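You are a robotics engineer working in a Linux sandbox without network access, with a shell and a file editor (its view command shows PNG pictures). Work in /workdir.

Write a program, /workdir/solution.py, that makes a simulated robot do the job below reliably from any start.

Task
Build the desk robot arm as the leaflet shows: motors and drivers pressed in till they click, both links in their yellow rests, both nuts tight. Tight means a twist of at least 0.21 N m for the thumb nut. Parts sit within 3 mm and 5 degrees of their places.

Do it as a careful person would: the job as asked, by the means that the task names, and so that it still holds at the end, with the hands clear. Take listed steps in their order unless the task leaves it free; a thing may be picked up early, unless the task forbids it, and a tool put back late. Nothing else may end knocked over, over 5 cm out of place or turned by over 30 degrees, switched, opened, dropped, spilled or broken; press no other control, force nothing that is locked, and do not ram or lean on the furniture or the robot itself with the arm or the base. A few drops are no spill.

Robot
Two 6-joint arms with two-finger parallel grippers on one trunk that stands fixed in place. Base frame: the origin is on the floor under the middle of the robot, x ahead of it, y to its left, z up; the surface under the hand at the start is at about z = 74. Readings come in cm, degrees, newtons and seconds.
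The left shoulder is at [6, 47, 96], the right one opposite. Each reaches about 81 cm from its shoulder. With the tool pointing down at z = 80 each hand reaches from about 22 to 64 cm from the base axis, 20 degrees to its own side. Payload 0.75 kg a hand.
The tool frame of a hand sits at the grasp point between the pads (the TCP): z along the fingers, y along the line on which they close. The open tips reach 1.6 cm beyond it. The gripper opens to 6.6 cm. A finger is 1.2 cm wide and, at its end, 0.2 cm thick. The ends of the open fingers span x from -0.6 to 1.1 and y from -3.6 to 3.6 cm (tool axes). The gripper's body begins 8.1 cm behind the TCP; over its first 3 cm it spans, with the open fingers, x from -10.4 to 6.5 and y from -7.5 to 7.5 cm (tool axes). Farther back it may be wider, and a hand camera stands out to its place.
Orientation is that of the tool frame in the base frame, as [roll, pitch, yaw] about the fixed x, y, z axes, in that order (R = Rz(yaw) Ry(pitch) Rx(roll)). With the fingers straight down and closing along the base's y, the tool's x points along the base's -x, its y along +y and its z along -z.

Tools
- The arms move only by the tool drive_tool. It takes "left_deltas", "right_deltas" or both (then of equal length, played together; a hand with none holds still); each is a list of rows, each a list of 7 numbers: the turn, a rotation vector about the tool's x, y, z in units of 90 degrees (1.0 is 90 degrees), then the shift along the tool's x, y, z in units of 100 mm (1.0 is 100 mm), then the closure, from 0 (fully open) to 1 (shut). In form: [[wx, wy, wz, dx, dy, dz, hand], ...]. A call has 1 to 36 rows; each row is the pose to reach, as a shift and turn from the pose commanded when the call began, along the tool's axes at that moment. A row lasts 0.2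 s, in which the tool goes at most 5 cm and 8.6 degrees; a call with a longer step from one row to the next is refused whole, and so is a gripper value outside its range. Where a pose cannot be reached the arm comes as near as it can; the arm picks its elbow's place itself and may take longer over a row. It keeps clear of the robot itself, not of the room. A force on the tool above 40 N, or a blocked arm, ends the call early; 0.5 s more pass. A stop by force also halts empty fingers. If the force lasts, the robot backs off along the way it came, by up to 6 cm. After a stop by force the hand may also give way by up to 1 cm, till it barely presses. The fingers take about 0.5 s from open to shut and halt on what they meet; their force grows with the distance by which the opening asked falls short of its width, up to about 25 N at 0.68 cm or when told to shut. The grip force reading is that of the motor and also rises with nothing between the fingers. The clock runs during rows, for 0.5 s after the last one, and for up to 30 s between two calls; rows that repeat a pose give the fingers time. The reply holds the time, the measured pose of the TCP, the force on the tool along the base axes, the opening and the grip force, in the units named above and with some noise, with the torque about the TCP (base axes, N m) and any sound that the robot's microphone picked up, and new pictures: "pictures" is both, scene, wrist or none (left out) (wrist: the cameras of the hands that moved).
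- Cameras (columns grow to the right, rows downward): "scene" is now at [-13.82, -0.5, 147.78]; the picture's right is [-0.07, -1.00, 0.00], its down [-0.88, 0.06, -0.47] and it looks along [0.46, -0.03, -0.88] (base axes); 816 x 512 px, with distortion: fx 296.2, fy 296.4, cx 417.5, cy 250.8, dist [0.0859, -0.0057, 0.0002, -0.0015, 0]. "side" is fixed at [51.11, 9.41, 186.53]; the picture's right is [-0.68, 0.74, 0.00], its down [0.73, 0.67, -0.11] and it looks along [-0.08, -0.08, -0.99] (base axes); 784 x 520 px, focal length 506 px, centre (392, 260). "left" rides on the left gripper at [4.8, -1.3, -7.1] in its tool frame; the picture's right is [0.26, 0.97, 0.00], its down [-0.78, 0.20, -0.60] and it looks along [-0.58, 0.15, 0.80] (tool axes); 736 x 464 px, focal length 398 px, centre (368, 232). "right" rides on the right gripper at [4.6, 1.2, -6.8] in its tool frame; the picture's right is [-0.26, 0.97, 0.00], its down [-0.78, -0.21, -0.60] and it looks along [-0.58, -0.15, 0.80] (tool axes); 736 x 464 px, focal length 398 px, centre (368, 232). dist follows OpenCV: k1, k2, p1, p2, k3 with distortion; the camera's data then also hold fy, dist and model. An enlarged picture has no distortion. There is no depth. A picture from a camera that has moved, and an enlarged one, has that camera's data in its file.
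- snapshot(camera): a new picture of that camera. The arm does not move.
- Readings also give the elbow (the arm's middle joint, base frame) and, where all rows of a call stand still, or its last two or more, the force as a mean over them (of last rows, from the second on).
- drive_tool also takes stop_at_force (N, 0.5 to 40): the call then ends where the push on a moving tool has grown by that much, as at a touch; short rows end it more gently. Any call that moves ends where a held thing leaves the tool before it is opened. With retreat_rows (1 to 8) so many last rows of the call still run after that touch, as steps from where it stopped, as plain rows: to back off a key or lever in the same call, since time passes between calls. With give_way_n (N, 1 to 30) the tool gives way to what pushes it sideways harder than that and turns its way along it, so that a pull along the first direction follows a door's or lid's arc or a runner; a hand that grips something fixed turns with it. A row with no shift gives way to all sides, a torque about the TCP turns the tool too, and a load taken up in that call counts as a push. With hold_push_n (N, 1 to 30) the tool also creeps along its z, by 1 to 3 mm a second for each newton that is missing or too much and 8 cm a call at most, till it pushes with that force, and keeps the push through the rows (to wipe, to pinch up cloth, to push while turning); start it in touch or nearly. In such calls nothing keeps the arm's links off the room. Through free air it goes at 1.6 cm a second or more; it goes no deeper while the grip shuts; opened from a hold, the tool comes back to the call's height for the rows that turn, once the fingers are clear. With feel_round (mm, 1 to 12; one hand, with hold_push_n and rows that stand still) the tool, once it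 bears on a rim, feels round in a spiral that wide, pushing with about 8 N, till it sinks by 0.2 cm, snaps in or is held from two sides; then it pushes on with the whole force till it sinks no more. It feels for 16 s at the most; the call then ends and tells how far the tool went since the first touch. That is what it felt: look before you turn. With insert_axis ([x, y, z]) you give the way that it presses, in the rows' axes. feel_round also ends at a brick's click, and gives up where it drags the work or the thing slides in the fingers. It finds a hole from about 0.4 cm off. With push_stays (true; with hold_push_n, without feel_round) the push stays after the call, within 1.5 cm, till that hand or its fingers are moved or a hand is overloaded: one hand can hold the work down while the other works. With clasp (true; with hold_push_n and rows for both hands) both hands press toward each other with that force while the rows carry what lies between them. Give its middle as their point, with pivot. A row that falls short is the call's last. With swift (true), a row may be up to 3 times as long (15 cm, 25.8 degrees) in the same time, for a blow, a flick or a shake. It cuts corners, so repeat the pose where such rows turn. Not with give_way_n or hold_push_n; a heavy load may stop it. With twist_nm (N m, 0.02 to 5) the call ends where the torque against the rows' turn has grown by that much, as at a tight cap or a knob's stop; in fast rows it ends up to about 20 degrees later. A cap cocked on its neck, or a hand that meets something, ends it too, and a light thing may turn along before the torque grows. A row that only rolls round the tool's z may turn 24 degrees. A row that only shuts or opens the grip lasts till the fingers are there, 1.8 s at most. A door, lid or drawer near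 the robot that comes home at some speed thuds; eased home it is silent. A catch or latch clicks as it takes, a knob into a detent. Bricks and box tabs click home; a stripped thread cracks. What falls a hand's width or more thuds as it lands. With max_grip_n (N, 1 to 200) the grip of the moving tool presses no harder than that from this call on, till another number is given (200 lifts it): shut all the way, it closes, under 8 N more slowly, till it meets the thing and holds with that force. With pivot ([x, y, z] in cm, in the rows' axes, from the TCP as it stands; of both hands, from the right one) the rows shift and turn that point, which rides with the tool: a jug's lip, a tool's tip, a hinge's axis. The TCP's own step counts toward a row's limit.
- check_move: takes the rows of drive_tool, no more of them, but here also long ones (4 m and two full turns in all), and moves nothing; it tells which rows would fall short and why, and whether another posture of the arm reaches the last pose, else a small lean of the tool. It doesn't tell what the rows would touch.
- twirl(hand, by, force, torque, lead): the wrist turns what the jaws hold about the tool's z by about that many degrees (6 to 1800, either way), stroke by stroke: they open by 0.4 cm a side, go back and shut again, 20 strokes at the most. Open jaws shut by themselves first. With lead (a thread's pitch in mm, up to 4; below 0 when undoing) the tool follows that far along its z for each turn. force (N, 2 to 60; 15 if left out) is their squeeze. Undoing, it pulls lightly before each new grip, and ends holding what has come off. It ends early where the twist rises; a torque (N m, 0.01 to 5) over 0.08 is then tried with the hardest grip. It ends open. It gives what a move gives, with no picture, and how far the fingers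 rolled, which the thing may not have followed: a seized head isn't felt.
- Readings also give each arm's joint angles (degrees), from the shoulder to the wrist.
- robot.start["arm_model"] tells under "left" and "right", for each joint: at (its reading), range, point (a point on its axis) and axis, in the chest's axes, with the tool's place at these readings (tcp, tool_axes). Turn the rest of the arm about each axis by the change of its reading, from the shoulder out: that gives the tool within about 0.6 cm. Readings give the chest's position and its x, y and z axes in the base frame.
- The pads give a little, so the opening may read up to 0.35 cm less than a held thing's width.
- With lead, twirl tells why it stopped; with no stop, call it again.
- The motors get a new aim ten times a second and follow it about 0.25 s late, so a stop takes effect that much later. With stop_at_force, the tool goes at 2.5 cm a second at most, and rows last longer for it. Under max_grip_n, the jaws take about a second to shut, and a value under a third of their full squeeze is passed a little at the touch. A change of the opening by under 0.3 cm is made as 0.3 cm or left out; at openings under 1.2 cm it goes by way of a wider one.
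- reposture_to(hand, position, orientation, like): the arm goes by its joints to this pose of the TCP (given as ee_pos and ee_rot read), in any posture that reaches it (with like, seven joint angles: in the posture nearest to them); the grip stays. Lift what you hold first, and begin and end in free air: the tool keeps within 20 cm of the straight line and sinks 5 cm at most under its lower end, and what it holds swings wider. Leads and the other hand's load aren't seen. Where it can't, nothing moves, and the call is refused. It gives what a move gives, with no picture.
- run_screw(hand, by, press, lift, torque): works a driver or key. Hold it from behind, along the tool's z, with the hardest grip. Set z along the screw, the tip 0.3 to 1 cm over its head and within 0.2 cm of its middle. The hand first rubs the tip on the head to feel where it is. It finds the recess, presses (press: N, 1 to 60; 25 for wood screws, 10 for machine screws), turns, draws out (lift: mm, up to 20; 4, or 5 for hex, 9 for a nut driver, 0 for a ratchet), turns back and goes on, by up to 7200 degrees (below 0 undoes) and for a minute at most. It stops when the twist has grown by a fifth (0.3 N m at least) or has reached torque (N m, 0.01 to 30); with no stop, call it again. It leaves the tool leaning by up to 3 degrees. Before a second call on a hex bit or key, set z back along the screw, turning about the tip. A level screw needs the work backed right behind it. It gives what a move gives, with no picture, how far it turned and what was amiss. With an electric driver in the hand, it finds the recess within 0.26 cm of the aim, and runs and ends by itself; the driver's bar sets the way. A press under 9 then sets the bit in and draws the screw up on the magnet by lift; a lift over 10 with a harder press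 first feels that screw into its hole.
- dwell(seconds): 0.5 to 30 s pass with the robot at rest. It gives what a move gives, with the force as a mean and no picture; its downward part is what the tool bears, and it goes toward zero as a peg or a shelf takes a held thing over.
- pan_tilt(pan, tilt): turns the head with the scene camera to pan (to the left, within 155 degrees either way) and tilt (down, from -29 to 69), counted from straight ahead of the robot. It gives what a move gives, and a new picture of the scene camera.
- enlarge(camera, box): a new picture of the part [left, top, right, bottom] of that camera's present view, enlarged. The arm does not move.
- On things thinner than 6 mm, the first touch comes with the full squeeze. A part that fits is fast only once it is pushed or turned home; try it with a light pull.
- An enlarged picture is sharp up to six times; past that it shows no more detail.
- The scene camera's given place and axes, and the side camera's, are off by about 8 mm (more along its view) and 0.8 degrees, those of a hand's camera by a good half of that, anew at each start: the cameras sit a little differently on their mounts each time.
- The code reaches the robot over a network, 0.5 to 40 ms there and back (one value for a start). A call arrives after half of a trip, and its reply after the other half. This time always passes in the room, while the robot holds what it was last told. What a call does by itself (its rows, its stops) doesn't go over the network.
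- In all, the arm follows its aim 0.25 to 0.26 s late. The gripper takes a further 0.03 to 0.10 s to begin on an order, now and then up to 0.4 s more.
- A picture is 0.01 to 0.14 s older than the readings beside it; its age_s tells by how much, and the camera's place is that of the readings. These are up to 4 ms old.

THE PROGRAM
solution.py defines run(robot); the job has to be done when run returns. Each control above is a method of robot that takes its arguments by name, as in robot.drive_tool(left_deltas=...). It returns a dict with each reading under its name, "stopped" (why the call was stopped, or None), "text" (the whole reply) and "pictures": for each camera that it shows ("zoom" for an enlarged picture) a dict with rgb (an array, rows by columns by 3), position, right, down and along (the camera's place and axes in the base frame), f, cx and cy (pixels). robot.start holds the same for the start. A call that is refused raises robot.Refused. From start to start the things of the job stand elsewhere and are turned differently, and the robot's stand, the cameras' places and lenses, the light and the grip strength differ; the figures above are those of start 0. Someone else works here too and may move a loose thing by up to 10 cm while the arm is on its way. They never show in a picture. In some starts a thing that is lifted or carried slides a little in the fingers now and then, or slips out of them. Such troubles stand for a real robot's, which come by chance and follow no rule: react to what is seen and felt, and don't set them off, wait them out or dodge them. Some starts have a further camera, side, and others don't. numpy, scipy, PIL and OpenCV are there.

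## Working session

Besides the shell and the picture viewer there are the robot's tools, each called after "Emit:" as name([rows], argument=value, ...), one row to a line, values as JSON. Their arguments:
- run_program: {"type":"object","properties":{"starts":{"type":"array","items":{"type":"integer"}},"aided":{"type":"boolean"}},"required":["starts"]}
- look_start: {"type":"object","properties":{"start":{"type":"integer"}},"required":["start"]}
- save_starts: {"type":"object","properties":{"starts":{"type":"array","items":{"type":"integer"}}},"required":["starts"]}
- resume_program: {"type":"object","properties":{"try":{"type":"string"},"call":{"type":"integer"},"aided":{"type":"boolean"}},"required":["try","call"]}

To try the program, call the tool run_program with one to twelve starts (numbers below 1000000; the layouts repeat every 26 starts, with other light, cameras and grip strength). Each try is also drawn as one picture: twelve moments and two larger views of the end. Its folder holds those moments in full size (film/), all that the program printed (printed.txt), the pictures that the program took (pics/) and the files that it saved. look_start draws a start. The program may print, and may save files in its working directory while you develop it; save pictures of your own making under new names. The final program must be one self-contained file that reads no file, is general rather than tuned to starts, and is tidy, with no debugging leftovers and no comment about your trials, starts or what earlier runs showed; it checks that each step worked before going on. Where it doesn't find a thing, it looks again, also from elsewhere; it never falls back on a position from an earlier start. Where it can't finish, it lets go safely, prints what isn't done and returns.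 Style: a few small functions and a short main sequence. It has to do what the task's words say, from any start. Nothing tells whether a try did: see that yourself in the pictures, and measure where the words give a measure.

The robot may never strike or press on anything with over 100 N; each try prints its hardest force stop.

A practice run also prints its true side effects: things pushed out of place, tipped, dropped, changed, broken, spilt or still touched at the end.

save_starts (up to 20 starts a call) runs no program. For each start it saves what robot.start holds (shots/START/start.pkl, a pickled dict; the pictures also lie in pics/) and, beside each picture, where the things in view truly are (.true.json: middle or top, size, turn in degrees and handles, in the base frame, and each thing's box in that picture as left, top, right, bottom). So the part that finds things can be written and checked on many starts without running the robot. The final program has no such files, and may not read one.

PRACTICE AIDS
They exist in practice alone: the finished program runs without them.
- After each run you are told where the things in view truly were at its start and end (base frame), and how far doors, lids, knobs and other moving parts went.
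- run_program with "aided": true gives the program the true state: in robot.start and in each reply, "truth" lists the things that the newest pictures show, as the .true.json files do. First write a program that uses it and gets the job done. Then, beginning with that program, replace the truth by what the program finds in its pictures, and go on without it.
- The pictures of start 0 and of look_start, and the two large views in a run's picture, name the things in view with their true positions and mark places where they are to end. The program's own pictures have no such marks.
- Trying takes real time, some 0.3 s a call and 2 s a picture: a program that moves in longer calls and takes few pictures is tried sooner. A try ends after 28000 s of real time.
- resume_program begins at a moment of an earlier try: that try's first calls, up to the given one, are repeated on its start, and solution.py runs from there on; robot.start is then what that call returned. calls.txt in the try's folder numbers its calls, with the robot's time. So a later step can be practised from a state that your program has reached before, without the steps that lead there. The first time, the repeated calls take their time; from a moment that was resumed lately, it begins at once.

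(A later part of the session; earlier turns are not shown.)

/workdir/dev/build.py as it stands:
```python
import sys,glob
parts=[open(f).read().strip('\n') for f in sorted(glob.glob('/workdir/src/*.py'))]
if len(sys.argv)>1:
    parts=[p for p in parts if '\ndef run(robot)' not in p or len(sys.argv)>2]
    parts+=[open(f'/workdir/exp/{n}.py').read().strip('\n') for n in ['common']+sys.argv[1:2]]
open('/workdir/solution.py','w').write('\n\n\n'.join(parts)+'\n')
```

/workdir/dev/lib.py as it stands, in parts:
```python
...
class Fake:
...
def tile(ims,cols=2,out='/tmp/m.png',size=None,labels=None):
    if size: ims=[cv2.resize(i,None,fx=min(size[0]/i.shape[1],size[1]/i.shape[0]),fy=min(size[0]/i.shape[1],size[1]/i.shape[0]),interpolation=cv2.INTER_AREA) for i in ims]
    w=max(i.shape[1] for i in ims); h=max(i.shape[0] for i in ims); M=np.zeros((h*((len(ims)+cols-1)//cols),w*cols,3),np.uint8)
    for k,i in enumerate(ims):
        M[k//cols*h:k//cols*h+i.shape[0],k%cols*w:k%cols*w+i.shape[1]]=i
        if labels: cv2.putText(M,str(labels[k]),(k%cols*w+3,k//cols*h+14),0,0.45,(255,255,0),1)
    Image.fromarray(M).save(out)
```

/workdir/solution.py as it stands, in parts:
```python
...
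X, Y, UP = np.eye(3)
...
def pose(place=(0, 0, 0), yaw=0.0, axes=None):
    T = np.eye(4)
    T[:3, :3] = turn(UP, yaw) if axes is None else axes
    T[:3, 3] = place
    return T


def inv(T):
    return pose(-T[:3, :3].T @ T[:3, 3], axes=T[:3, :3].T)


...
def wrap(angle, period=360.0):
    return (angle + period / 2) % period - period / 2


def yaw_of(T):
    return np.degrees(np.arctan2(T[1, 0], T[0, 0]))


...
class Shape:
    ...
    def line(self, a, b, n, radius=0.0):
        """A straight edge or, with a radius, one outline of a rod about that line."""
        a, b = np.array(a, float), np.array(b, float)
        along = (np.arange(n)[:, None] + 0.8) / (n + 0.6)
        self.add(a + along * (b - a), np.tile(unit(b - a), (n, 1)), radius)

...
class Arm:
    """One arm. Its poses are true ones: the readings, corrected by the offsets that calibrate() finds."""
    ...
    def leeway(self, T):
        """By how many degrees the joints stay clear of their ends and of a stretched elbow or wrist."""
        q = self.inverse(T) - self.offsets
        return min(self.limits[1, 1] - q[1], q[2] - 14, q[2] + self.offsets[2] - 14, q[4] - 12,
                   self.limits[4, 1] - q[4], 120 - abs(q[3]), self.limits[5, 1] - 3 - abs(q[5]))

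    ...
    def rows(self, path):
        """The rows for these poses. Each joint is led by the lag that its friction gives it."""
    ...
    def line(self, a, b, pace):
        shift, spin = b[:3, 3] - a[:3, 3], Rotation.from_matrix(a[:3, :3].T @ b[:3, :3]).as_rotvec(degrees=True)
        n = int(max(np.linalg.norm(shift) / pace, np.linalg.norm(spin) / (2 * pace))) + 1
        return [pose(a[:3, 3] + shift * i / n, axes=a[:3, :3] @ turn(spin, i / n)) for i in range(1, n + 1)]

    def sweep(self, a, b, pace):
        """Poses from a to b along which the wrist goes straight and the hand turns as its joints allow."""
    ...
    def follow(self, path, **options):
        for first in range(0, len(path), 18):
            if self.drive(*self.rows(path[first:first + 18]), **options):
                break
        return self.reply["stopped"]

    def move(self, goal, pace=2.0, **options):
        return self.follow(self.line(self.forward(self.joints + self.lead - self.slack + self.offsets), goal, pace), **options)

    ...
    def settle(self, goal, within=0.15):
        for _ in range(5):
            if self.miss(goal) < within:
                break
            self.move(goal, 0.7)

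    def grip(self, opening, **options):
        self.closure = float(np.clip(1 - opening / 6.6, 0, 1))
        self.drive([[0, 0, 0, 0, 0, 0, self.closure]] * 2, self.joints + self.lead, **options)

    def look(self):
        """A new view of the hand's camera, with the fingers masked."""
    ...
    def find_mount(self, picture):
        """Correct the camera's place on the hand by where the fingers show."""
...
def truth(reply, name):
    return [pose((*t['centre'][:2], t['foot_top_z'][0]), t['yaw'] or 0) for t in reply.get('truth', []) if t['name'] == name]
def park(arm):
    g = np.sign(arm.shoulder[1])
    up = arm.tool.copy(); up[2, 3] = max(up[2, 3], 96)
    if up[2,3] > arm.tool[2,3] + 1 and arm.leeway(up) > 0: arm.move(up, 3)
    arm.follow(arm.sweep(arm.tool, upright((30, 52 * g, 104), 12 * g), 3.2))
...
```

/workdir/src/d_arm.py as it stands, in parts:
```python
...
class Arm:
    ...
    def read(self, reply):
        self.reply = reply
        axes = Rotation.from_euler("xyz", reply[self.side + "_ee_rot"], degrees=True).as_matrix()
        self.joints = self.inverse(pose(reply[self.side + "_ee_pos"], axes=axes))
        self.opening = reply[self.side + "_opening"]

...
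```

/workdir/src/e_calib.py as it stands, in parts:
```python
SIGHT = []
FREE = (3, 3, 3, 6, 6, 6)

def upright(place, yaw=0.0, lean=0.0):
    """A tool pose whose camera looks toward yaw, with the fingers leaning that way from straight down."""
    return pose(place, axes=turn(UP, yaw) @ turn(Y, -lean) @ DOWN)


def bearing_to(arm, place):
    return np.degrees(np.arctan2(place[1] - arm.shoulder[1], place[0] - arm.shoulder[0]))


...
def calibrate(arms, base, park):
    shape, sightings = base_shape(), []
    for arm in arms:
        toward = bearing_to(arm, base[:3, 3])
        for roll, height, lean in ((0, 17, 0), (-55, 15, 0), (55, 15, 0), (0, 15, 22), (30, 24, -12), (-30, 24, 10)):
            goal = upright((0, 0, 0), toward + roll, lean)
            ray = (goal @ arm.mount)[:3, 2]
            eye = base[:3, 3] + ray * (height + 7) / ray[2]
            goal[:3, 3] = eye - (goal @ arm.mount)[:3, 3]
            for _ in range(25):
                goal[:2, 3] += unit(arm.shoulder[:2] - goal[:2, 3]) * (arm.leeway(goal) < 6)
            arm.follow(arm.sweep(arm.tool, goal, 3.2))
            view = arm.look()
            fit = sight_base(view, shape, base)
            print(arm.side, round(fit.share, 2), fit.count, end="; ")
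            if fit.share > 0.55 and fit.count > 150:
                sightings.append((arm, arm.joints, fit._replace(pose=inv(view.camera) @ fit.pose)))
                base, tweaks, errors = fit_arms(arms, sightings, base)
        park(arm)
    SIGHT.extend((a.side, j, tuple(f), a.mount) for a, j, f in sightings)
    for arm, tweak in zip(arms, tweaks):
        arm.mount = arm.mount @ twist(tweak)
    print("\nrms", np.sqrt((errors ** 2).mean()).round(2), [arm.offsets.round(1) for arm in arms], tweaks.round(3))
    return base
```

View /workdir/start0/pics/000_scene.png

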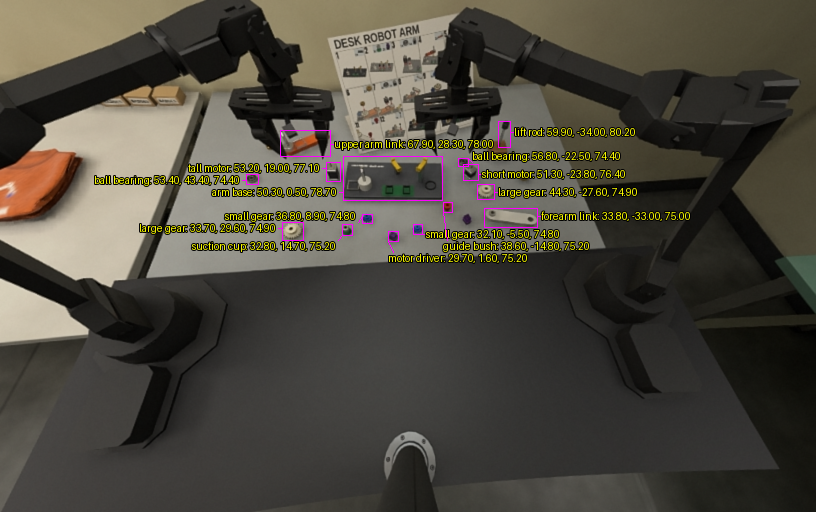

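View /workdir/start0/pics/000_side.png

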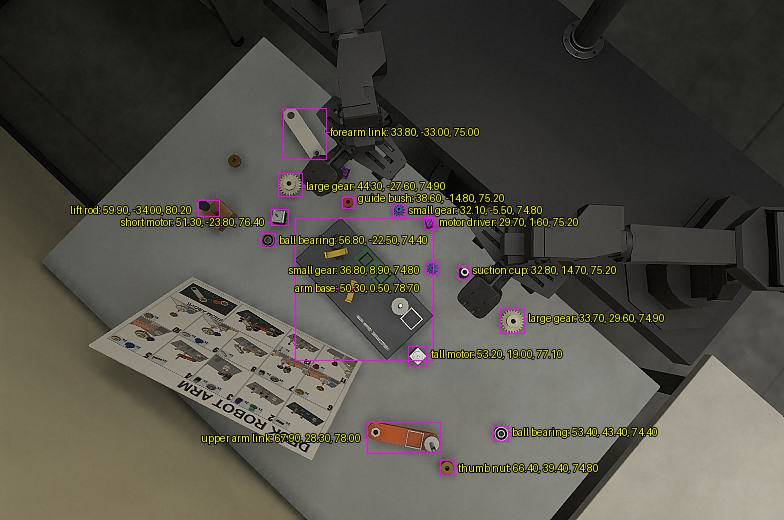

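```bash
cd /workdir; cat exp/parts.py dev/layouts.py; python3 dev/layouts.py | head -80; ls runs; ls runs/015* | head -30
```

```text
TIP = {'ball bearing': .3, 'large gear': 1.0, 'small gear': .9, 'suction cup': 1.6, 'guide bush': 1.7, 'tall motor': 2.8, 'short motor': 1.8, 'thumb nut': .7,
       'motor driver': 1.2, 'upper arm link': .3, 'forearm link': .3, 'lift rod': 10.6}
def zoomed(arm, target, size, camera=None):
    v = arm.look(); u = v.project(np.array(target)); d = np.linalg.norm(target - v.camera[:3, 3])
    k = float(np.clip(464 / (size * 398 / d), 1.01, 6)); w, h = 368 / k, 232 / k
    u = np.clip(u, [w, h], [736 - w, 464 - h])
    z = arm.robot.enlarge(camera=arm.side, box=[int(u[0] - w), int(u[1] - h), int(u[0] + w), int(u[1] + h)])['pictures']['zoom']
    given = arm.forward(arm.joints) @ arm.given_mount
    return dict(rgb=v.rgb.astype(np.uint8), f=v.focal, cx=v.centre[0], cy=v.centre[1], camera=v.camera, tool=arm.tool, opening=arm.opening, zoom=z, zcamera=v.camera @ inv(given) @ camera_pose(z))
def run(robot):
    arms, base = setup(robot); LOG = []
    things = {}
    for t in robot.start['truth'] + robot.pan_tilt(pan=0, tilt=50)['truth']:
        d = min(np.hypot(*(np.array(t['centre'][:2]) - a.shoulder[:2])) for a in arms)
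        if t['name'] in TIP and d < 58 and t['centre'][0] > 26 and d > 24: things.setdefault(t['name'], t)
    names = sorted(things); print(names)
    want = WANT[round(truth(robot.start, 'arm base')[0][0, 3], 1)]
    for name in names:
        if name not in want: continue
        t = things[name]; P = np.array([*t['centre'][:2], t['foot_top_z'][0]]); h = t['size'][2]; size = max(t['size']) * 1.3 + 1.5
        arm, other = sorted(arms, key=lambda a: np.linalg.norm(P - a.shoulder)); b = bearing_to(arm, P)
        for roll, lean, gap in ((0, 0, 4), (-70, -15, 5), (70, 25, 5), (-140, 10, 5)):
            G = upright((0, 0, 0), b + roll, lean)
            ray = (G @ arm.mount)[:3, :3] @ unit([0, .25, 1]); eye = P + UP * h / 2 + ray * (h / 2 + 8.6 + gap) / ray[2]
            G[:3, 3] = eye - (G @ arm.mount)[:3, 3]; G[2, 3] = max(G[2, 3], 74 + h + 4)
            if arm.leeway(G) < 0 or G[0, 3] < 26: print('skip view', name, roll); continue
            up = G.copy(); up[2, 3] = max(G[2, 3], 91)
            arm.follow(arm.sweep(arm.tool, up, 3.2)); arm.move(G, 3)
            LOG.append(dict(zoomed(arm, P + UP * h / 2, size), name=name, kind='table', truth=t)); arm.move(up, 3)
        yaw = b if 'motor' not in name and 'link' not in name else b + wrap(t['yaw'] - b, 180)
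        G = upright(P + UP * (TIP[name] + 1.62), yaw)
        up = G.copy(); up[2, 3] = 93
        arm.follow(arm.sweep(arm.tool, up, 3.2)); arm.move(pose(UP * 1.5) @ G, 3); arm.settle(G); arm.grip(0); say(arm, name)
        at = arm.tool
        arm.move(up, 2)
        LOG.append(dict(zoomed(arm, apply(arm.tool @ inv(at), P + UP * h / 2), size), name=name, kind='hand', truth=t, at=at))
        g = np.sign(arm.shoulder[1])
        S = upright((36, 9 * g, 108), -70 * g, 85); arm.follow(arm.sweep(arm.tool, S, 3))
        C = apply(arm.tool @ inv(at), P)
        for yw, ln in ((90, 45), (60, 30)) if name not in ('thumb nut', 'suction cup', 'ball bearing') else ((60, 30),):
            O = upright((0, 0, 0), yw * g, ln); ray = (O @ other.mount)[:3, :3] @ unit([0, .3, 1]); O[:3, 3] = C - ray * (17 + size / 3) - (O @ other.mount)[:3, 3]
            if other.leeway(O) < 0: print('unreachable'); continue
            other.follow(other.sweep(other.tool, O, 3.2))
            LOG.append(dict(zoomed(other, C, size), name=name, kind='under', truth=t, part=arm.tool @ inv(at) @ pose(P, t['yaw'] or 0)))
        park(other)
        arm.follow(arm.sweep(arm.tool, up, 3)); arm.move(pose(UP * 1.5) @ G, 2); arm.settle(G); arm.grip(6.6); arm.move(up, 3); park(arm)
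        pickle.dump(LOG, open('log.pkl', 'wb'))
WANT = {43.5: ('upper arm link', 'forearm link', 'lift rod'), 44.1: ('large gear', 'small gear', 'guide bush'), 49.1: ('short motor', 'tall motor', 'motor driver'), 46.8: ('thumb nut', 'suction cup', 'ball bearing')}
import json,glob,pickle,numpy as np
import sys
for s in range(26):
    th={}
    for f in glob.glob(f'shots/{s}/pics/*.true.json'):
        for t in json.load(open(f))['things']:
            th[(t['name'],tuple(t['centre']))]=t
    st=pickle.load(open(f'shots/{s}/start.pkl','rb'))
    b=[t for t in th.values() if t['name']=='arm base'][0]
    print(s,len(th),'side' in st['pictures'],'base',b['centre'],b['yaw'],b['size'],'chest',st['chest position'],'tableZ',b['foot_top_z'][0], st['head pan, tilt'])
    out=[]
    for (n,c),t in sorted(th.items()):
        if n=='arm base': continue
        dl=np.hypot(c[0]-6,c[1]-47); dr=np.hypot(c[0]-6,c[1]+47)
        out.append(f"{''.join(w[:3] for w in n.split())}({c[0]:.0f},{c[1]:.0f}{'L' if dl<59 else ''}{'R' if dr<59 else ''}{'!%.0f'%min(dl,dr) if min(dl,dr)>=59 else ''})")
    print('   ',' '.join(out))
0 16 True base [50.3, 0.5, 78.7] -94.0 [30.0, 14.0, 9.4] chest [-0.01, 0.0, 95.99] tableZ 74.0 [-4.2, 62.2]
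    balbea(53,43L) balbea(57,-22R) forlin(34,-33R) guibus(39,-15R) largea(34,30L) largea(44,-28R) lifrod(60,-34R) motdri(30,2LR) shomot(51,-24R) smagea(32,-6LR) smagea(37,9L) succup(33,15L) talmot(53,19L) thunut(66,39!61) upparmlin(68,28!65)
1 16 True base [57.1, 1.3, 78.7] 102.0 [30.0, 14.0, 9.4] chest [0.01, -0.02, 96.01] tableZ 74.0 [-13.2, 59.4]
    balbea(32,11L) balbea(75,-44!69) forlin(46,-43R) guibus(45,-25R) largea(37,23L) largea(64,-35!59) lifrod(56,-38R) motdri(50,29L) shomot(56,-26R) smagea(35,0LR) smagea(51,22L) succup(44,-6R) talmot(67,42!61) thunut(40,13L) upparmlin(66,33!62)
2 16 True base [48.0, 3.5, 78.7] -97.0 [30.0, 14.0, 9.4] chest [0.01, -0.01, 96.0] tableZ 74.0 [10.4, 46.5]
    balbea(50,-22R) balbea(53,42L) forlin(72,-44!66) guibus(54,26L) largea(29,34L) largea(38,-34R) lifrod(65,-27!62) motdri(46,51L) shomot(44,-26R) smagea(34,-12R) smagea(64,34!60) succup(29,23L) talmot(62,-6!70) thunut(33,14L) upparmlin(51,35L)
3 16 True base [52.8, 2.5, 78.7] -84.0 [30.0, 14.0, 9.4] chest [0.0, 0.01, 96.0] tableZ 74.0 [9.1, 46.3]
    balbea(39,-13R) balbea(66,26!63) forlin(63,-28!60) guibus(44,23L) largea(36,26L) largea(38,-46R) lifrod(48,-31R) motdri(65,4!73) shomot(41,-3R) smagea(48,-17R) smagea(50,35L) succup(31,-13R) talmot(46,41L) thunut(51,28L) upparmlin(36,43L)
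4 16 True base [51.9, -1.1, 78.7] 85.0 [30.0, 14.0, 9.4] chest [-0.01, 0.02, 96.0] tableZ 74.0 [6.7, 53.7]
    balbea(28,19L) balbea(33,-11R) forlin(35,-42R) guibus(29,-25R) largea(49,34L) largea(50,-53R) lifrod(57,-34R) motdri(43,41L) shomot(37,-23R) smagea(36,-5R) smagea(36,10L) succup(35,3LR) talmot(50,19L) thunut(30,36L) upparmlin(60,43L)
5 16 True base [52.3, 1.7, 78.7] -77.0 [30.0, 14.0, 9.4] chest [-0.01, 0.0, 96.01] tableZ 74.0 [-3.4, 61.3]
    balbea(28,-11R) balbea(42,42L) forlin(69,-26!66) guibus(35,9L) largea(40,30L) largea(41,-42R) lifrod(58,-37R) motdri(31,0LR) shomot(66,-34!61) smagea(46,-25R) smagea(52,52L) succup(30,16L) talmot(48,39L) thunut(28,41L) upparmlin(56,38L)
6 16 True base [44.1, -3.8, 78.7] -92.0 [30.0, 14.0, 9.4] chest [-0.03, -0.0, 95.99] tableZ 74.0 [-0.7, 50.5]
    balbea(30,4LR) balbea(31,34L) forlin(64,-38R) guibus(32,-20R) largea(32,21L) largea(38,-38R) lifrod(52,-41R) motdri(58,6!66) shomot(42,-27R) smagea(44,20L) smagea(59,-19!60) succup(31,10L) talmot(49,34L) thunut(42,31L) upparmlin(63,32!59)
7 16 True base [49.1, 3.7, 78.7] -91.0 [30.0, 14.0, 9.4] chest [0.0, -0.0, 96.0] tableZ 74.0 [-0.2, 49.8]
    balbea(46,-28R) balbea(50,26L) forlin(56,-26R) guibus(28,-6LR) largea(38,41L) largea(40,-40R) lifrod(64,-40R) motdri(30,14L) shomot(35,-33R) smagea(32,-19R) smagea(33,-2LR) succup(35,21L) talmot(36,12L) thunut(44,48L) upparmlin(62,37L)
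8 16 True base [49.6, 14.9, 78.7] -87.0 [30.0, 14.0, 9.4] chest [-0.0, -0.01, 96.01] tableZ 74.0 [-3.7, 54.1]
    balbea(47,-39R) balbea(62,52L) forlin(51,-19R) guibus(35,-23R) largea(35,26L) largea(36,-16R) lifrod(56,-29R) motdri(43,35L) shomot(64,-25!62) smagea(53,-9!60) smagea(69,44!63) succup(38,5L) talmot(59,38L) thunut(42,46L) upparmlin(52,54L)
9 16 True base [55.4, 14.5, 78.7] -94.0 [30.0, 14.0, 9.4] chest [0.0, -0.0, 96.0] tableZ 74.0 [3.4, 51.5]
    balbea(32,-11R) balbea(53,34L) forlin(41,-7R) guibus(47,35L) largea(43,-31R) largea(62,45L) lifrod(58,-23R) motdri(33,18L) shomot(53,-14R) smagea(32,30L) smagea(58,-42R) succup(35,11L) talmot(47,43L) thunut(40,60L) upparmlin(59,53L)
10 16 True base [43.5, -2.0, 78.7] -90.0 [30.0, 14.0, 9.4] chest [-0.01, -0.0, 96.01] tableZ 74.0 [3.7, 58.0]
    balbea(55,-5!65) balbea(57,-12!61) forlin(44,-25R) guibus(31,-5LR) largea(29,38L) largea(31,-37R) lifrod(41,-41R) motdri(28,3LR) shomot(41,-52R) smagea(23,-8LR) smagea(60,-39R) succup(31,29L) talmot(58,22L) thunut(46,37L) upparmlin(44,28L)
11 16 True base [48.5, -7.0, 78.7] -90.0 [30.0, 14.0, 9.4] chest [0.01, 0.01, 96.0] tableZ 74.0 [3.8, 57.4]
    balbea(36,-49R) balbea(57,12!62) forlin(48,-37R) guibus(28,-14R) largea(32,-41R) largea(44,22L) lifrod(63,-38R) motdri(27,13L) shomot(69,-41!63) smagea(34,36L) smagea(47,-26R) succup(37,-28R) talmot(35,19L) thunut(52,19L) upparmlin(60,26L)
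12 16 True base [54.9, -3.8, 78.7] 96.0 [30.0, 14.0, 9.4] chest [-0.04, 0.01, 96.03] tableZ 74.0 [2.1, 49.3]
    balbea(40,-8R) balbea(42,13L) forlin(65,-32!61) guibus(47,17L) largea(46,-31R) largea(58,30L) lifrod(52,-50R) motdri(34,-14R) shomot(73,-43!67) smagea(33,7L) smagea(43,-1R) succup(34,-0LR) talmot(53,20L) thunut(71,37!65) upparmlin(52,42L)
13 16 True base [55.4, -2.0, 78.7] -110.0 [30.0, 14.0, 9.4] chest [-0.02, -0.0, 96.0] tableZ 74.0 [2.8, 42.7]
    balbea(39,-16R) balbea(44,32L) forlin(56,-32R) guibus(33,24L) largea(46,-31R) largea(49,23L) lifrod(69,-38!63) motdri(40,-4R) shomot(68,-30!64) smagea(34,-10R) smagea(71,31!67) succup(42,18L) talmot(32,9L) thunut(56,39L) upparmlin(57,27L)
14 16 True base [48.5, 3.0, 78.7] -90.0 [30.0, 14.0, 9.4] chest [-0.01, 0.01, 96.0] tableZ 74.0 [-3.7, 42.0]
    balbea(33,4LR) balbea(61,1!72) forlin(49,-29R) guibus(53,-17R) largea(38,-20R) largea(61,11!66) lifrod(60,-30R) motdri(36,29L) shomot(42,-43R) smagea(30,-2LR) smagea(64,34!59) succup(36,13L) talmot(28,36L) thunut(56,25L) upparmlin(44,42L)
15 16 True base [47.2, 14.1, 78.7] -90.0 [30.0, 14.0, 9.4] chest [-0.01, -0.01, 96.01] tableZ 74.0 [14.2, 55.7]
    balbea(33,-1LR) balbea(48,39L) forlin(62,-20!62) guibus(34,6L) largea(31,22L) largea(37,-22R) lifrod(50,-24R) motdri(41,40L) shomot(33,12L) smagea(38,34L) smagea(40,-12R) succup(59,5!67) talmot(60,24L) thunut(57,38L) upparmlin(45,54L)
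16 16 True base [51.5, 0.6, 78.7] -91.0 [30.0, 14.0, 9.4] chest [0.01, 0.01, 96.01] tableZ 74.0 [-9.3, 59.2]
    balbea(45,21L) balbea(68,-34!63) forlin(43,-44R) guibus(66,-9!71) largea(36,-12R) largea(41,37L) lifrod(56,-32R) motdri(50,21L) shomot(39,-32R) smagea(32,15L) smagea(49,-27R) succup(48,-32R) talmot(37,9L) thunut(66,45!61) upparmlin(74,31!69)
17 16 True base [47.5, -9.7, 78.7] -92.0 [30.0, 14.0, 9.4] chest [0.01, 0.01, 96.0] tableZ 74.0 [-4.1, 47.6]
    balbea(60,10!65) balbea(60,-6!68) forlin(29,-40R) guibus(56,-43R) largea(38,31L) largea(47,-61R) lifrod(58,-37R) motdri(27,-17R) shomot(60,-22!59) smagea(36,-22R) smagea(43,-28R) succup(27,10L) talmot(45,23L) thunut(39,14L) upparmlin(54,16L)
18 16 True base [49.4, 4.8, 78.7] -94.0 [30.0, 14.0, 9.4] chest [-0.0, 0.01, 95.99] tableZ 74.0 [-1.5, 59.5]
    balbea(28,-19R) balbea(41,42L) forlin(35,-6R) guibus(54,26L) largea(46,-25R) largea(50,38L) lifrod(49,-38R) motdri(60,29L) shomot(72,-20!71) smagea(32,26L) smagea(38,8L) succup(37,20L) talmot(46,31L) thunut(34,38L) upparmlin(48,51L)
19 16 True base [48.1, -8.0, 78.7] -95.0 [30.0, 14.0, 9.4] chest [-0.02, 0.0, 96.0] tableZ 74.0 [8.8, 62.2]
    balbea(39,19L) balbea(62,-39R) forlin(48,-36R) guibus(61,-29R) largea(28,-17R) largea(37,26L) lifrod(62,-46R) motdri(30,-5LR) shomot(28,-25R) smagea(33,-10R) smagea(61,2!71) succup(38,11L) talmot(34,4LR) thunut(32,10L) upparmlin(58,33L)
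20 16 True base [54.6, 2.9, 78.7] 89.0 [30.0, 14.0, 9.4] chest [0.0, -0.01, 96.01] tableZ 74.0 [-4.8, 52.1]
    balbea(32,-33R) balbea(46,50L) forlin(49,-26R) guibus(28,-28R) largea(37,34L) largea(74,-36!69) lifrod(49,-40R) motdri(29,15L) shomot(43,2L) smagea(31,-13R) smagea(51,46L) succup(47,25L) talmot(39,12L) thunut(44,41L) upparmlin(56,34L)
21 16 True base [48.5, -2.0, 78.7] -90.0 [30.0, 14.0, 9.4] chest [0.01, 0.01, 96.01] tableZ 74.0 [-7.1, 64.3]
    balbea(41,-46R) balbea(42,34L) forlin(53,-28R) guibus(60,-18!61) largea(29,18L) largea(34,-11R) lifrod(60,-46R) motdri(61,1!72) shomot(39,-32R) smagea(34,-30R) smagea(43,24L) succup(27,-5LR) talmot(35,7L) thunut(58,17!60) upparmlin(56,36L)
22 16 True base [59.2, -15.2, 78.7] 85.0 [30.0, 14.0, 9.4] chest [0.01, 0.01, 95.99] tableZ 74.0 [-0.3, 53.1]
    balbea(34,-9R) balbea(65,12!69) forlin(48,-51R) guibus(50,-38R) largea(33,-39R) largea(56,33L) lifrod(71,-49!65) motdri(35,34L) shomot(57,-36R) smagea(39,7L) smagea(41,-40R) succup(34,-16R) talmot(47,39L) thunut(64,21!63) upparmlin(37,23L)
23 16 True base [50.0, -2.6, 78.7] 80.0 [30.0, 14.0, 9.4] chest [-0.0, 0.01, 96.0] tableZ 74.0 [12.3, 50.4]
    balbea(35,-20R) balbea(56,22L) forlin(43,-28R) guibus(30,5LR) largea(29,-35R) largea(31,29L) lifrod(44,-38R) motdri(45,22L) shomot(29,-14R) smagea(31,-4LR) smagea(36,4L) succup(30,-27R) talmot(31,16L) thunut(57,30L) upparmlin(46,37L)
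24 16 True base [54.7, 2.9, 78.7] -79.0 [30.0, 14.0, 9.4] chest [-0.02, 0.02, 95.99] tableZ 74.0 [7.1, 40.0]
    balbea(41,-4R) balbea(51,41L) forlin(76,-26!73) guibus(50,25L) largea(34,34L) largea(39,-32R) lifrod(60,-32R) motdri(34,-12R) shomot(66,-40!61) smagea(47,35L) smagea(49,-23R) succup(38,7L) talmot(60,26L) thunut(35,22L) upparmlin(64,42L)
25 16 True base [46.8, -2.2, 78.7] -88.0 [30.0, 14.0, 9.4] chest [0.01, 0.01, 95.98] tableZ 74.0 [-3.9, 58.3]
    balbea(59,6!67) balbea(62,-41R) forlin(51,-23R) guibus(33,-17R) largea(31,5LR) largea(32,-27R) lifrod(49,-44R) motdri(65,19!65) shomot(60,-8!67) smagea(33,33L) smagea(61,-17!63) succup(28,-6LR) talmot(52,26L) thunut(37,22L) upparmlin(53,36L)
003_start0
004_start0
005_start0
006_start0
007_start0
008_start0
009_start10
009_start6
010_start10
011_start30
011_start35
011_start4
011_start9
012_start0
012_start10
013_start10
014_start0
014_start10
015_start0
015_start10
016_start10
016_start25
016_start6
016_start7
017_start0
017_start1
017_start13
017_start9
runs/015_start0:
log.pkl
pics
printed.txt
sight.pkl
solution.py

runs/015_start10:
calls.txt
film
film.png
log.pkl
pics
printed.txt
sight.pkl
solution.py
```

```bash
cd /workdir; for r in 017_start0 017_start1 017_start9; do echo == $r; cat runs/$r/printed.txt | cut -c1-220; done; tail -12 runs/017_start0/calls.txt | cut -c1-400; ls runs/017_start0
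```

```text
== 017_start0
left 0.9 495; left 0.88 456; left 0.97 376; left 0.94 434; left 0.92 480; left 0.95 555; right 0.91 493; right 0.95 328; right 0.87 395; right 0.92 415; right 0.88 549; right 0.94 463; 
rms 0.83 [array([-0.1, -0. ,  0.2, -0.6,  0.7,  1.6]), array([ 0.2,  0.5, -0.7, -0.8,  2.6, -0.2])] [[ 0.04  0.01  0.02  0.   -0.   -0.01]
 [-0.06 -0.02  0.    0.   -0.    0.01]]
base [49.57  0.26 74.  ] -94.56 truth [50.3  0.5 74. ] -94.0
right lean 18 across False
at [51.75 -0.79 78.91] F [5.6, 7.0, 0.7] o 3.51 0.0 
grip [51.75 -0.81 78.83] F [5.3, 8.1, 3.2] o 1.19 25.8 
drag1 [50.12 -1.77 78.97] F [21.5, 15.1, -1.2] o 1.19 25.5 
   base [48.45 -0.41 74.02] -96.6 lean 0.2 0.94 62
drag2 [47.86 -2.62 79.13] F [23.8, 10.4, -6.6] o 1.16 25.4 
   base [45.82 -2.37 75.01] -100.5 lean 2.7 0.59 58
drag3 [45.12 -3.05 79.35] F [27.3, 9.4, -3.1] o 0.99 24.9 
   base [43.41 -3.22 76.81] -102.7 lean 5.8 0.58 78
eased [45.18 -3.53 79.38] F [1.5, 2.0, 1.2] o 0.0 19.3 stopped in row 7 (right hand): the held thing left the tool; the commanded pose is now the measured one
   base [44.64 -2.61 74.3 ] -99.9 lean 6.9 0.45 154
== 017_start1
left 0.9 481; left 0.88 355; left 0.91 313; left 0.91 361; left 0.91 425; left 0.88 490; right 0.93 368; right 0.94 286; right 0.89 411; right 0.88 395; right 0.89 371; right 0.9 478; 
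rms 1.26 [array([ 2.1, -0.2, -0.2, -4.4,  0. ,  1.4]), array([ 0.4,  0.2, -0.3, -0.4, -2.2,  0. ])] [[ 0.01  0.03  0.    0.   -0.   -0.  ]
 [ 0.05 -0.01  0.01  0.    0.   -0.  ]]
base [57.73  1.62 74.  ] 102.64 truth [57.1  1.3 74. ] 102.0
left lean 24 across True
at [55.04  2.11 79.76] F [-9.8, 7.3, 0.3] o 6.59 0.1 
grip [55.11  2.17 79.85] F [1.0, -0.4, 3.6] o 4.58 33.4 
drag1 [53.41  2.98 79.89] F [26.0, -13.9, -7.4] o 4.61 33.2 
   base [56.32  2.33 73.97] 103.4 lean 0.2 0.82 268
drag2 [50.99  3.59 80.06] F [24.9, -7.9, -6.5] o 4.61 33.2 
   base [54.49  2.62 73.87] 106.1 lean 0.6 0.74 273
drag3 [46.66  1.36 79.79] F [-0.4, -0.1, 0.0] o 0.0 25.6 stopped in row 4 (left hand): the held thing left the tool; the commanded pose is now the measured one
   base [51.42  1.93 75.47] 110.0 lean 3.6 0.37 65
drag4 [40.9   0.91 79.13] F [5.1, -7.9, -3.1] o 0.0 25.6 
   base [41.5   0.75 75.24] 99.6 lean 9.6 0.3 97
drag5 [37.41  0.58 79.16] F [4.2, -7.9, -3.8] o 0.0 26.2 
   base [40.27  1.13 75.07] 100.6 lean 3.7 0.3 90
eased [37.41  0.61 78.96] F [-4.4, 6.9, 1.0] o 0.0 26.0 
   base [39.87  1.73 72.47] 108.5 lean 2.7 0.24 284
== 017_start9
left 0.92 430; left 0.9 550; left 0.96 362; left 0.95 399; left 0.9 385; left 0.88 523; right 0.91 453; right 0.95 138; right 0.94 312; right 0.92 439; right 0.92 419; right 0.97 503; 
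rms 0.72 [array([-0.6,  0.3, -0.3,  0.5, -0.6,  1.7]), array([ 0.2,  0.3, -0.1, -0.9,  0.2, -3.1])] [[-0.   -0.02  0.01 -0.   -0.    0.  ]
 [-0.    0.06  0.01  0.    0.    0.  ]]
base [55.42 14.12 74.  ] -94.3 truth [55.4 14.5 74. ] -94.0
left lean 12 across True
at [57.61 13.03 79.69] F [-11.5, 5.8, 0.3] o 6.6 0.1 
grip [57.74 13.08 79.75] F [-10.2, 7.4, 0.3] o 4.59 31.8 
drag1 [57.34 13.24 79.82] F [30.8, -4.1, -3.7] o 4.62 31.5 
   base [55.   14.14 74.03] -93.2 lean 0.2 0.97 124
drag2 [56.37 12.79 79.81] F [31.5, 2.3, -2.9] o 4.62 32.2 
   base [53.94 13.75 74.02] -93.8 lean 0.2 0.93 121
drag3 [55.8  12.59 79.78] F [3.8, -1.8, 0.9] o 4.66 32.2 stops so far: 1|stopped in row 7 (left hand): the arm was blocked; the commanded pose is now the measured one
   base [53.44 13.56 74.  ] -93.4 lean 0.1 0.94 117
drag4 [55.18 12.29 79.77] F [3.4, -2.9, -0.4] o 4.73 32.1 stops so far: 2|stopped in row 3 (left hand): the arm was blocked; the commanded pose is now the measured one
   base [52.78 13.35 73.96] -93.3 lean 0.2 0.97 116
drag5 [54.48 11.94 79.74] F [7.8, -5.3, 4.8] o 4.73 31.4 stops so far: 3|stopped in row 3 (left hand): the arm was blocked; the commanded pose is now the measured one
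   base [52.1  12.86 73.73] -93.3 lean 2.1 0.71 126
drag6 [53.9  11.69 79.71] F [5.4, -3.7, 0.6] o 4.73 31.6 stops so far: 4|stopped in row 18 (left hand): the arm was blocked; the commanded pose is now the measured one
   base [51.68 12.87 73.9 ] -93.7 lean 0.9 0.68 123
eased [53.9  11.69 79.72] F [-6.5, 5.0, 0.2] o 4.73 31.1 stops so far: 4
   base [51.5  12.89 73.98] -94.1 lean 0.2 0.94 142
56 92.4 s dwell
57 92.5 s snapshot
58 94.5 s drive_tool
59 95.6 s dwell
60 95.6 s snapshot
61 97.9 s drive_tool
62 99.1 s drive_tool
63 100.8 s drive_tool
64 101.8 s dwell
65 101.9 s snapshot
66 103.2 s drive_tool
67 107.2 s drive_tool
calls.txt
film
film.png
pics
printed.txt
sight.pkl
solution.py
```

```bash
cd /workdir; cat > /tmp/t.py <<'E'
exec(open('/workdir/dev/lib.py').read())
ims=[]
for n in range(26):
    s=Fake(n).start; ims.append(np.asarray(s['pictures']['scene']['rgb'])[:330,130:700])
tile(ims[:20],4,size=(400,232),labels=range(26))
s=Fake(0).start; print({k:(v if k!='rgb' else v.shape) for k,v in s['pictures']['scene'].items()})
E
python3 /tmp/t.py; ls shots; cat runs/003_start0/pics/*zoom*.json 2>/dev/null | head -40
```

```text
{'position': array([-13.82,  -0.5 , 147.78]), 'right': array([-0.07, -1.  ,  0.  ]), 'down': array([-0.88,  0.06, -0.47]), 'along': array([ 0.46, -0.03, -0.88]), 'f': 296.2, 'cx': 417.5, 'cy': 250.8, 'fy': 296.4, 'dist': array([ 0.09, -0.01,  0.  , -0.  ,  0.  ]), 'model': 'radial', 'age_s': 0.09, 'rgb': (512, 816, 3)}
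0
1
10
11
12
13
14
15
16
17
18
19
2
20
21
22
23
24
25
3
4
5
6
7
8
9
{"position": [-11.04, -0.0, 151.77], "right": [-0.0005, -1.0, 0.0], "down": [-0.5749, 0.0003, -0.8182], "along": [0.8182, -0.0004, -0.5749], "f": 763.9, "cx": 426.5, "cy": 307.2, "age_s": 0.108}{"position": [51.11, 9.41, 186.53], "right": [-0.676, 0.7369, 0.0], "down": [0.732, 0.6716, -0.1147], "along": [-0.0846, -0.0776, -0.9934], "f": 1316.4, "cx": 826.2, "cy": -26.0, "age_s": 0.108}
```

View /tmp/m.png

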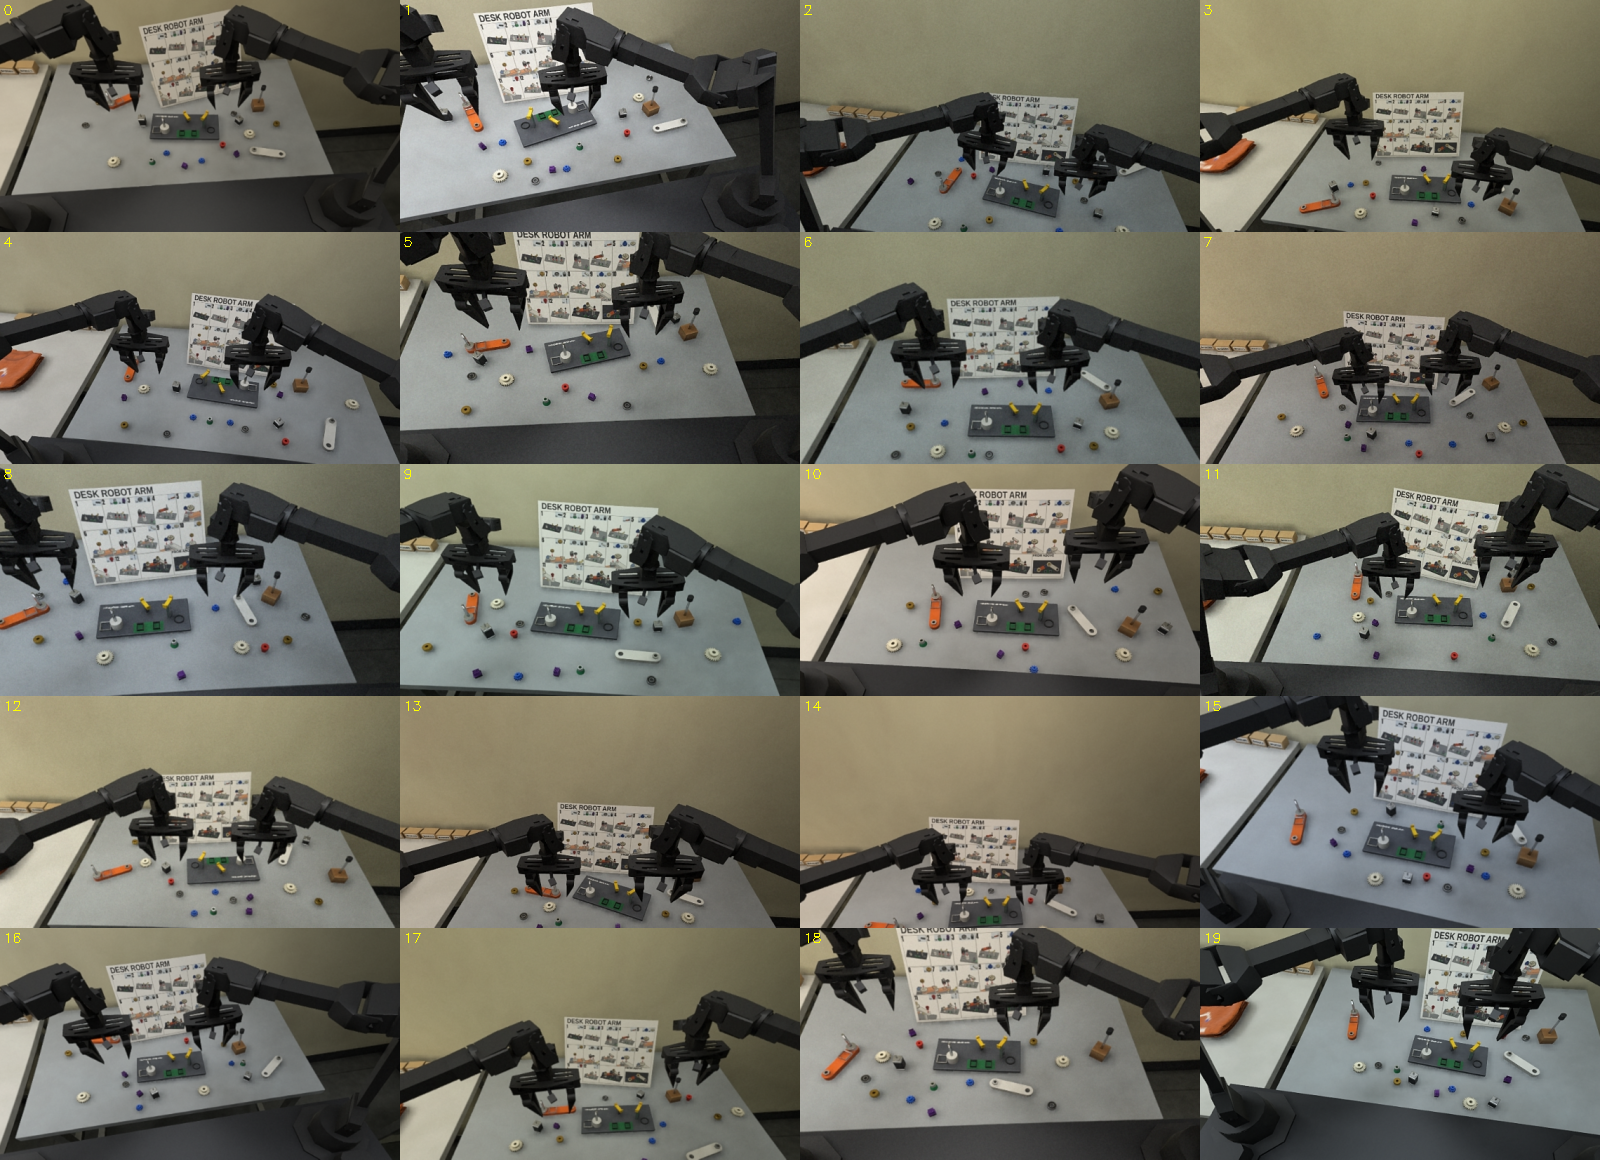

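```bash
cd /workdir
cat > exp/drag2.py <<'E'
def hold(frame, lean):
    return frame @ upright((0, 0, 0), 0, lean) @ pose((-0.3, 0, -1.62))
def tiles(robot):
    r = robot.pan_tilt(pan=0, tilt=49); p = r['pictures']['scene']; out = []
    for v in (-0.13, 0.17):
        for u in (-0.55, 0, 0.55):
            c = np.array([p['cx'] + p['f'] * u * (1 + v * .6), p['cy'] + p['f'] * v]); h = p['f'] * np.array([0.35, 0.22])
            c = np.clip(c, h, np.array([816, 512]) - h)
            z = robot.enlarge(camera='scene', box=[int(k) for k in (*(c - h), *(c + h))])
            out.append(z['pictures']['zoom'])
    return dict(whole=p, tiles=out, truth=r.get('truth'))
def run(robot):
    arms = [Arm(robot, s) for s in ('left', 'right')]
    for a in arms:
        a.find_mount(robot.start['pictures'][a.side]); park(a)
    D = tiles(robot); pickle.dump(D, open('survey.pkl', 'wb'))
    base = calibrate(arms, truth(robot.start, 'arm base')[0], park)
    D['hand'] = []; D['base'] = base
    for a in arms:
        g = np.sign(a.shoulder[1])
        for p, yw, ln in (((36, 36, 92), -10, 0), ((34, 14, 91), -20, -12), ((50, 30, 90), -25, 15)):
            a.follow(a.sweep(a.tool, upright(np.array(p) * [1, g, 1], yw * g, ln), 3.2)); v = a.look()
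            D['hand'].append(dict(rgb=v.rgb.clip(0, 255).astype(np.uint8), f=v.focal, cx=v.centre[0], cy=v.centre[1], camera=v.camera, mask=v.mask))
        park(a)
    pickle.dump(D, open('survey.pkl', 'wb'))
    handles = [(pose((-8.49, -3, 2.3)), 15), (pose((8.37, -0.88, 8.38), -30), 90)]
    handles.sort(key=lambda h: -(base @ h[0])[1, 3])
    G = []
    for a, (H, period) in zip(arms, handles):
        F = base @ H; b = bearing_to(a, F[:3, 3]); k = round(wrap(b - yaw_of(F)) / period) * period
        F = F @ pose(yaw=k)
        if period == 90: F = pose(UP * (-0.3 if k % 180 == 0 else -1.3)) @ F
        ok = [l for l in range(20, 70, 3) if a.leeway(hold(F, l)) > 1 and a.leeway(pose(UP * 8) @ hold(F, l) @ pose((0, 0, -5))) > 0]
        print(a.side, period, k % 180, 'lean', ok[:1])
        if not ok: return
        G.append(hold(F, ok[0]))
    for a, g in zip(arms, G):
        a.follow(a.sweep(a.tool, pose(UP * 8) @ g @ pose((0, 0, -5)), 3.2)); a.move(g @ pose((0, 0, -5))); a.move(g); a.settle(g); a.grip(0)
    goal = pose((38, 0, 74), 90 * np.sign(yaw_of(base)))
    path = arms[0].line(base, goal, 0.5)
    for first in range(0, len(path), 16):
        both = [a.rows([pose(-0.2 * UP) @ T @ inv(base) @ g for T in path[first:first + 16]]) for a, g in zip(arms, G)]
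        n = max(len(r) for r, _ in both)
        r = robot.drive_tool(pictures='none', **{a.side + '_deltas': b[0] + b[0][-1:] * (n - len(b[0])) for a, b in zip(arms, both)})
        for a, b in zip(arms, both): a.read(r); a.lead = b[1] - a.joints
        print([(r[a.side + '_wrist_force'], a.opening) for a in arms], r['stopped'])
        if r['stopped']:
            for a in arms: a.lead = a.slack = np.zeros(6)
            break
    guess = [a.tool @ inv(g) @ base for a, g in zip(arms, G)]
    print('by hands', [T[:3, 3] for T in guess])
    for a in arms: a.move(a.tool, 0.5, touching=True)
    for a in arms: a.grip(6.6); a.move(a.tool @ pose((0, 0, -6))); a.move(pose(UP * 6) @ a.tool); park(a)
E
sed -i 's/^            print(arm.side, round(fit.share, 2), fit.count, end="; ")\n//' src/e_calib.py
python3 - <<'E'
import re
s=open('/workdir/src/e_calib.py').read()
s=s.replace('            print(arm.side, round(fit.share, 2), fit.count, end="; ")\n','').replace('SIGHT = []\n','').replace('    SIGHT.extend((a.side, j, tuple(f), a.mount) for a, j, f in sightings)\n','')
s=re.sub(r'    print\("\\nrms".*\n','',s)
open('/workdir/src/e_calib.py','w').write(s)
E
python3 dev/build.py drag2; python3 -c "import ast;ast.parse(open('solution.py').read())"; tail -22 src/e_calib.py
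```

```text
def calibrate(arms, base, park):
    shape, sightings = base_shape(), []
    for arm in arms:
        toward = bearing_to(arm, base[:3, 3])
        for roll, height, lean in ((0, 17, 0), (-55, 15, 0), (55, 15, 0), (0, 15, 22), (30, 24, -12), (-30, 24, 10)):
            goal = upright((0, 0, 0), toward + roll, lean)
            ray = (goal @ arm.mount)[:3, 2]
            eye = base[:3, 3] + ray * (height + 7) / ray[2]
            goal[:3, 3] = eye - (goal @ arm.mount)[:3, 3]
            for _ in range(25):
                goal[:2, 3] += unit(arm.shoulder[:2] - goal[:2, 3]) * (arm.leeway(goal) < 6)
            arm.follow(arm.sweep(arm.tool, goal, 3.2))
            view = arm.look()
            fit = sight_base(view, shape, base)
            if fit.share > 0.55 and fit.count > 150:
                sightings.append((arm, arm.joints, fit._replace(pose=inv(view.camera) @ fit.pose)))
                base, tweaks, errors = fit_arms(arms, sightings, base)
        park(arm)
    for arm, tweak in zip(arms, tweaks):
        arm.mount = arm.mount @ twist(tweak)
    return base
```

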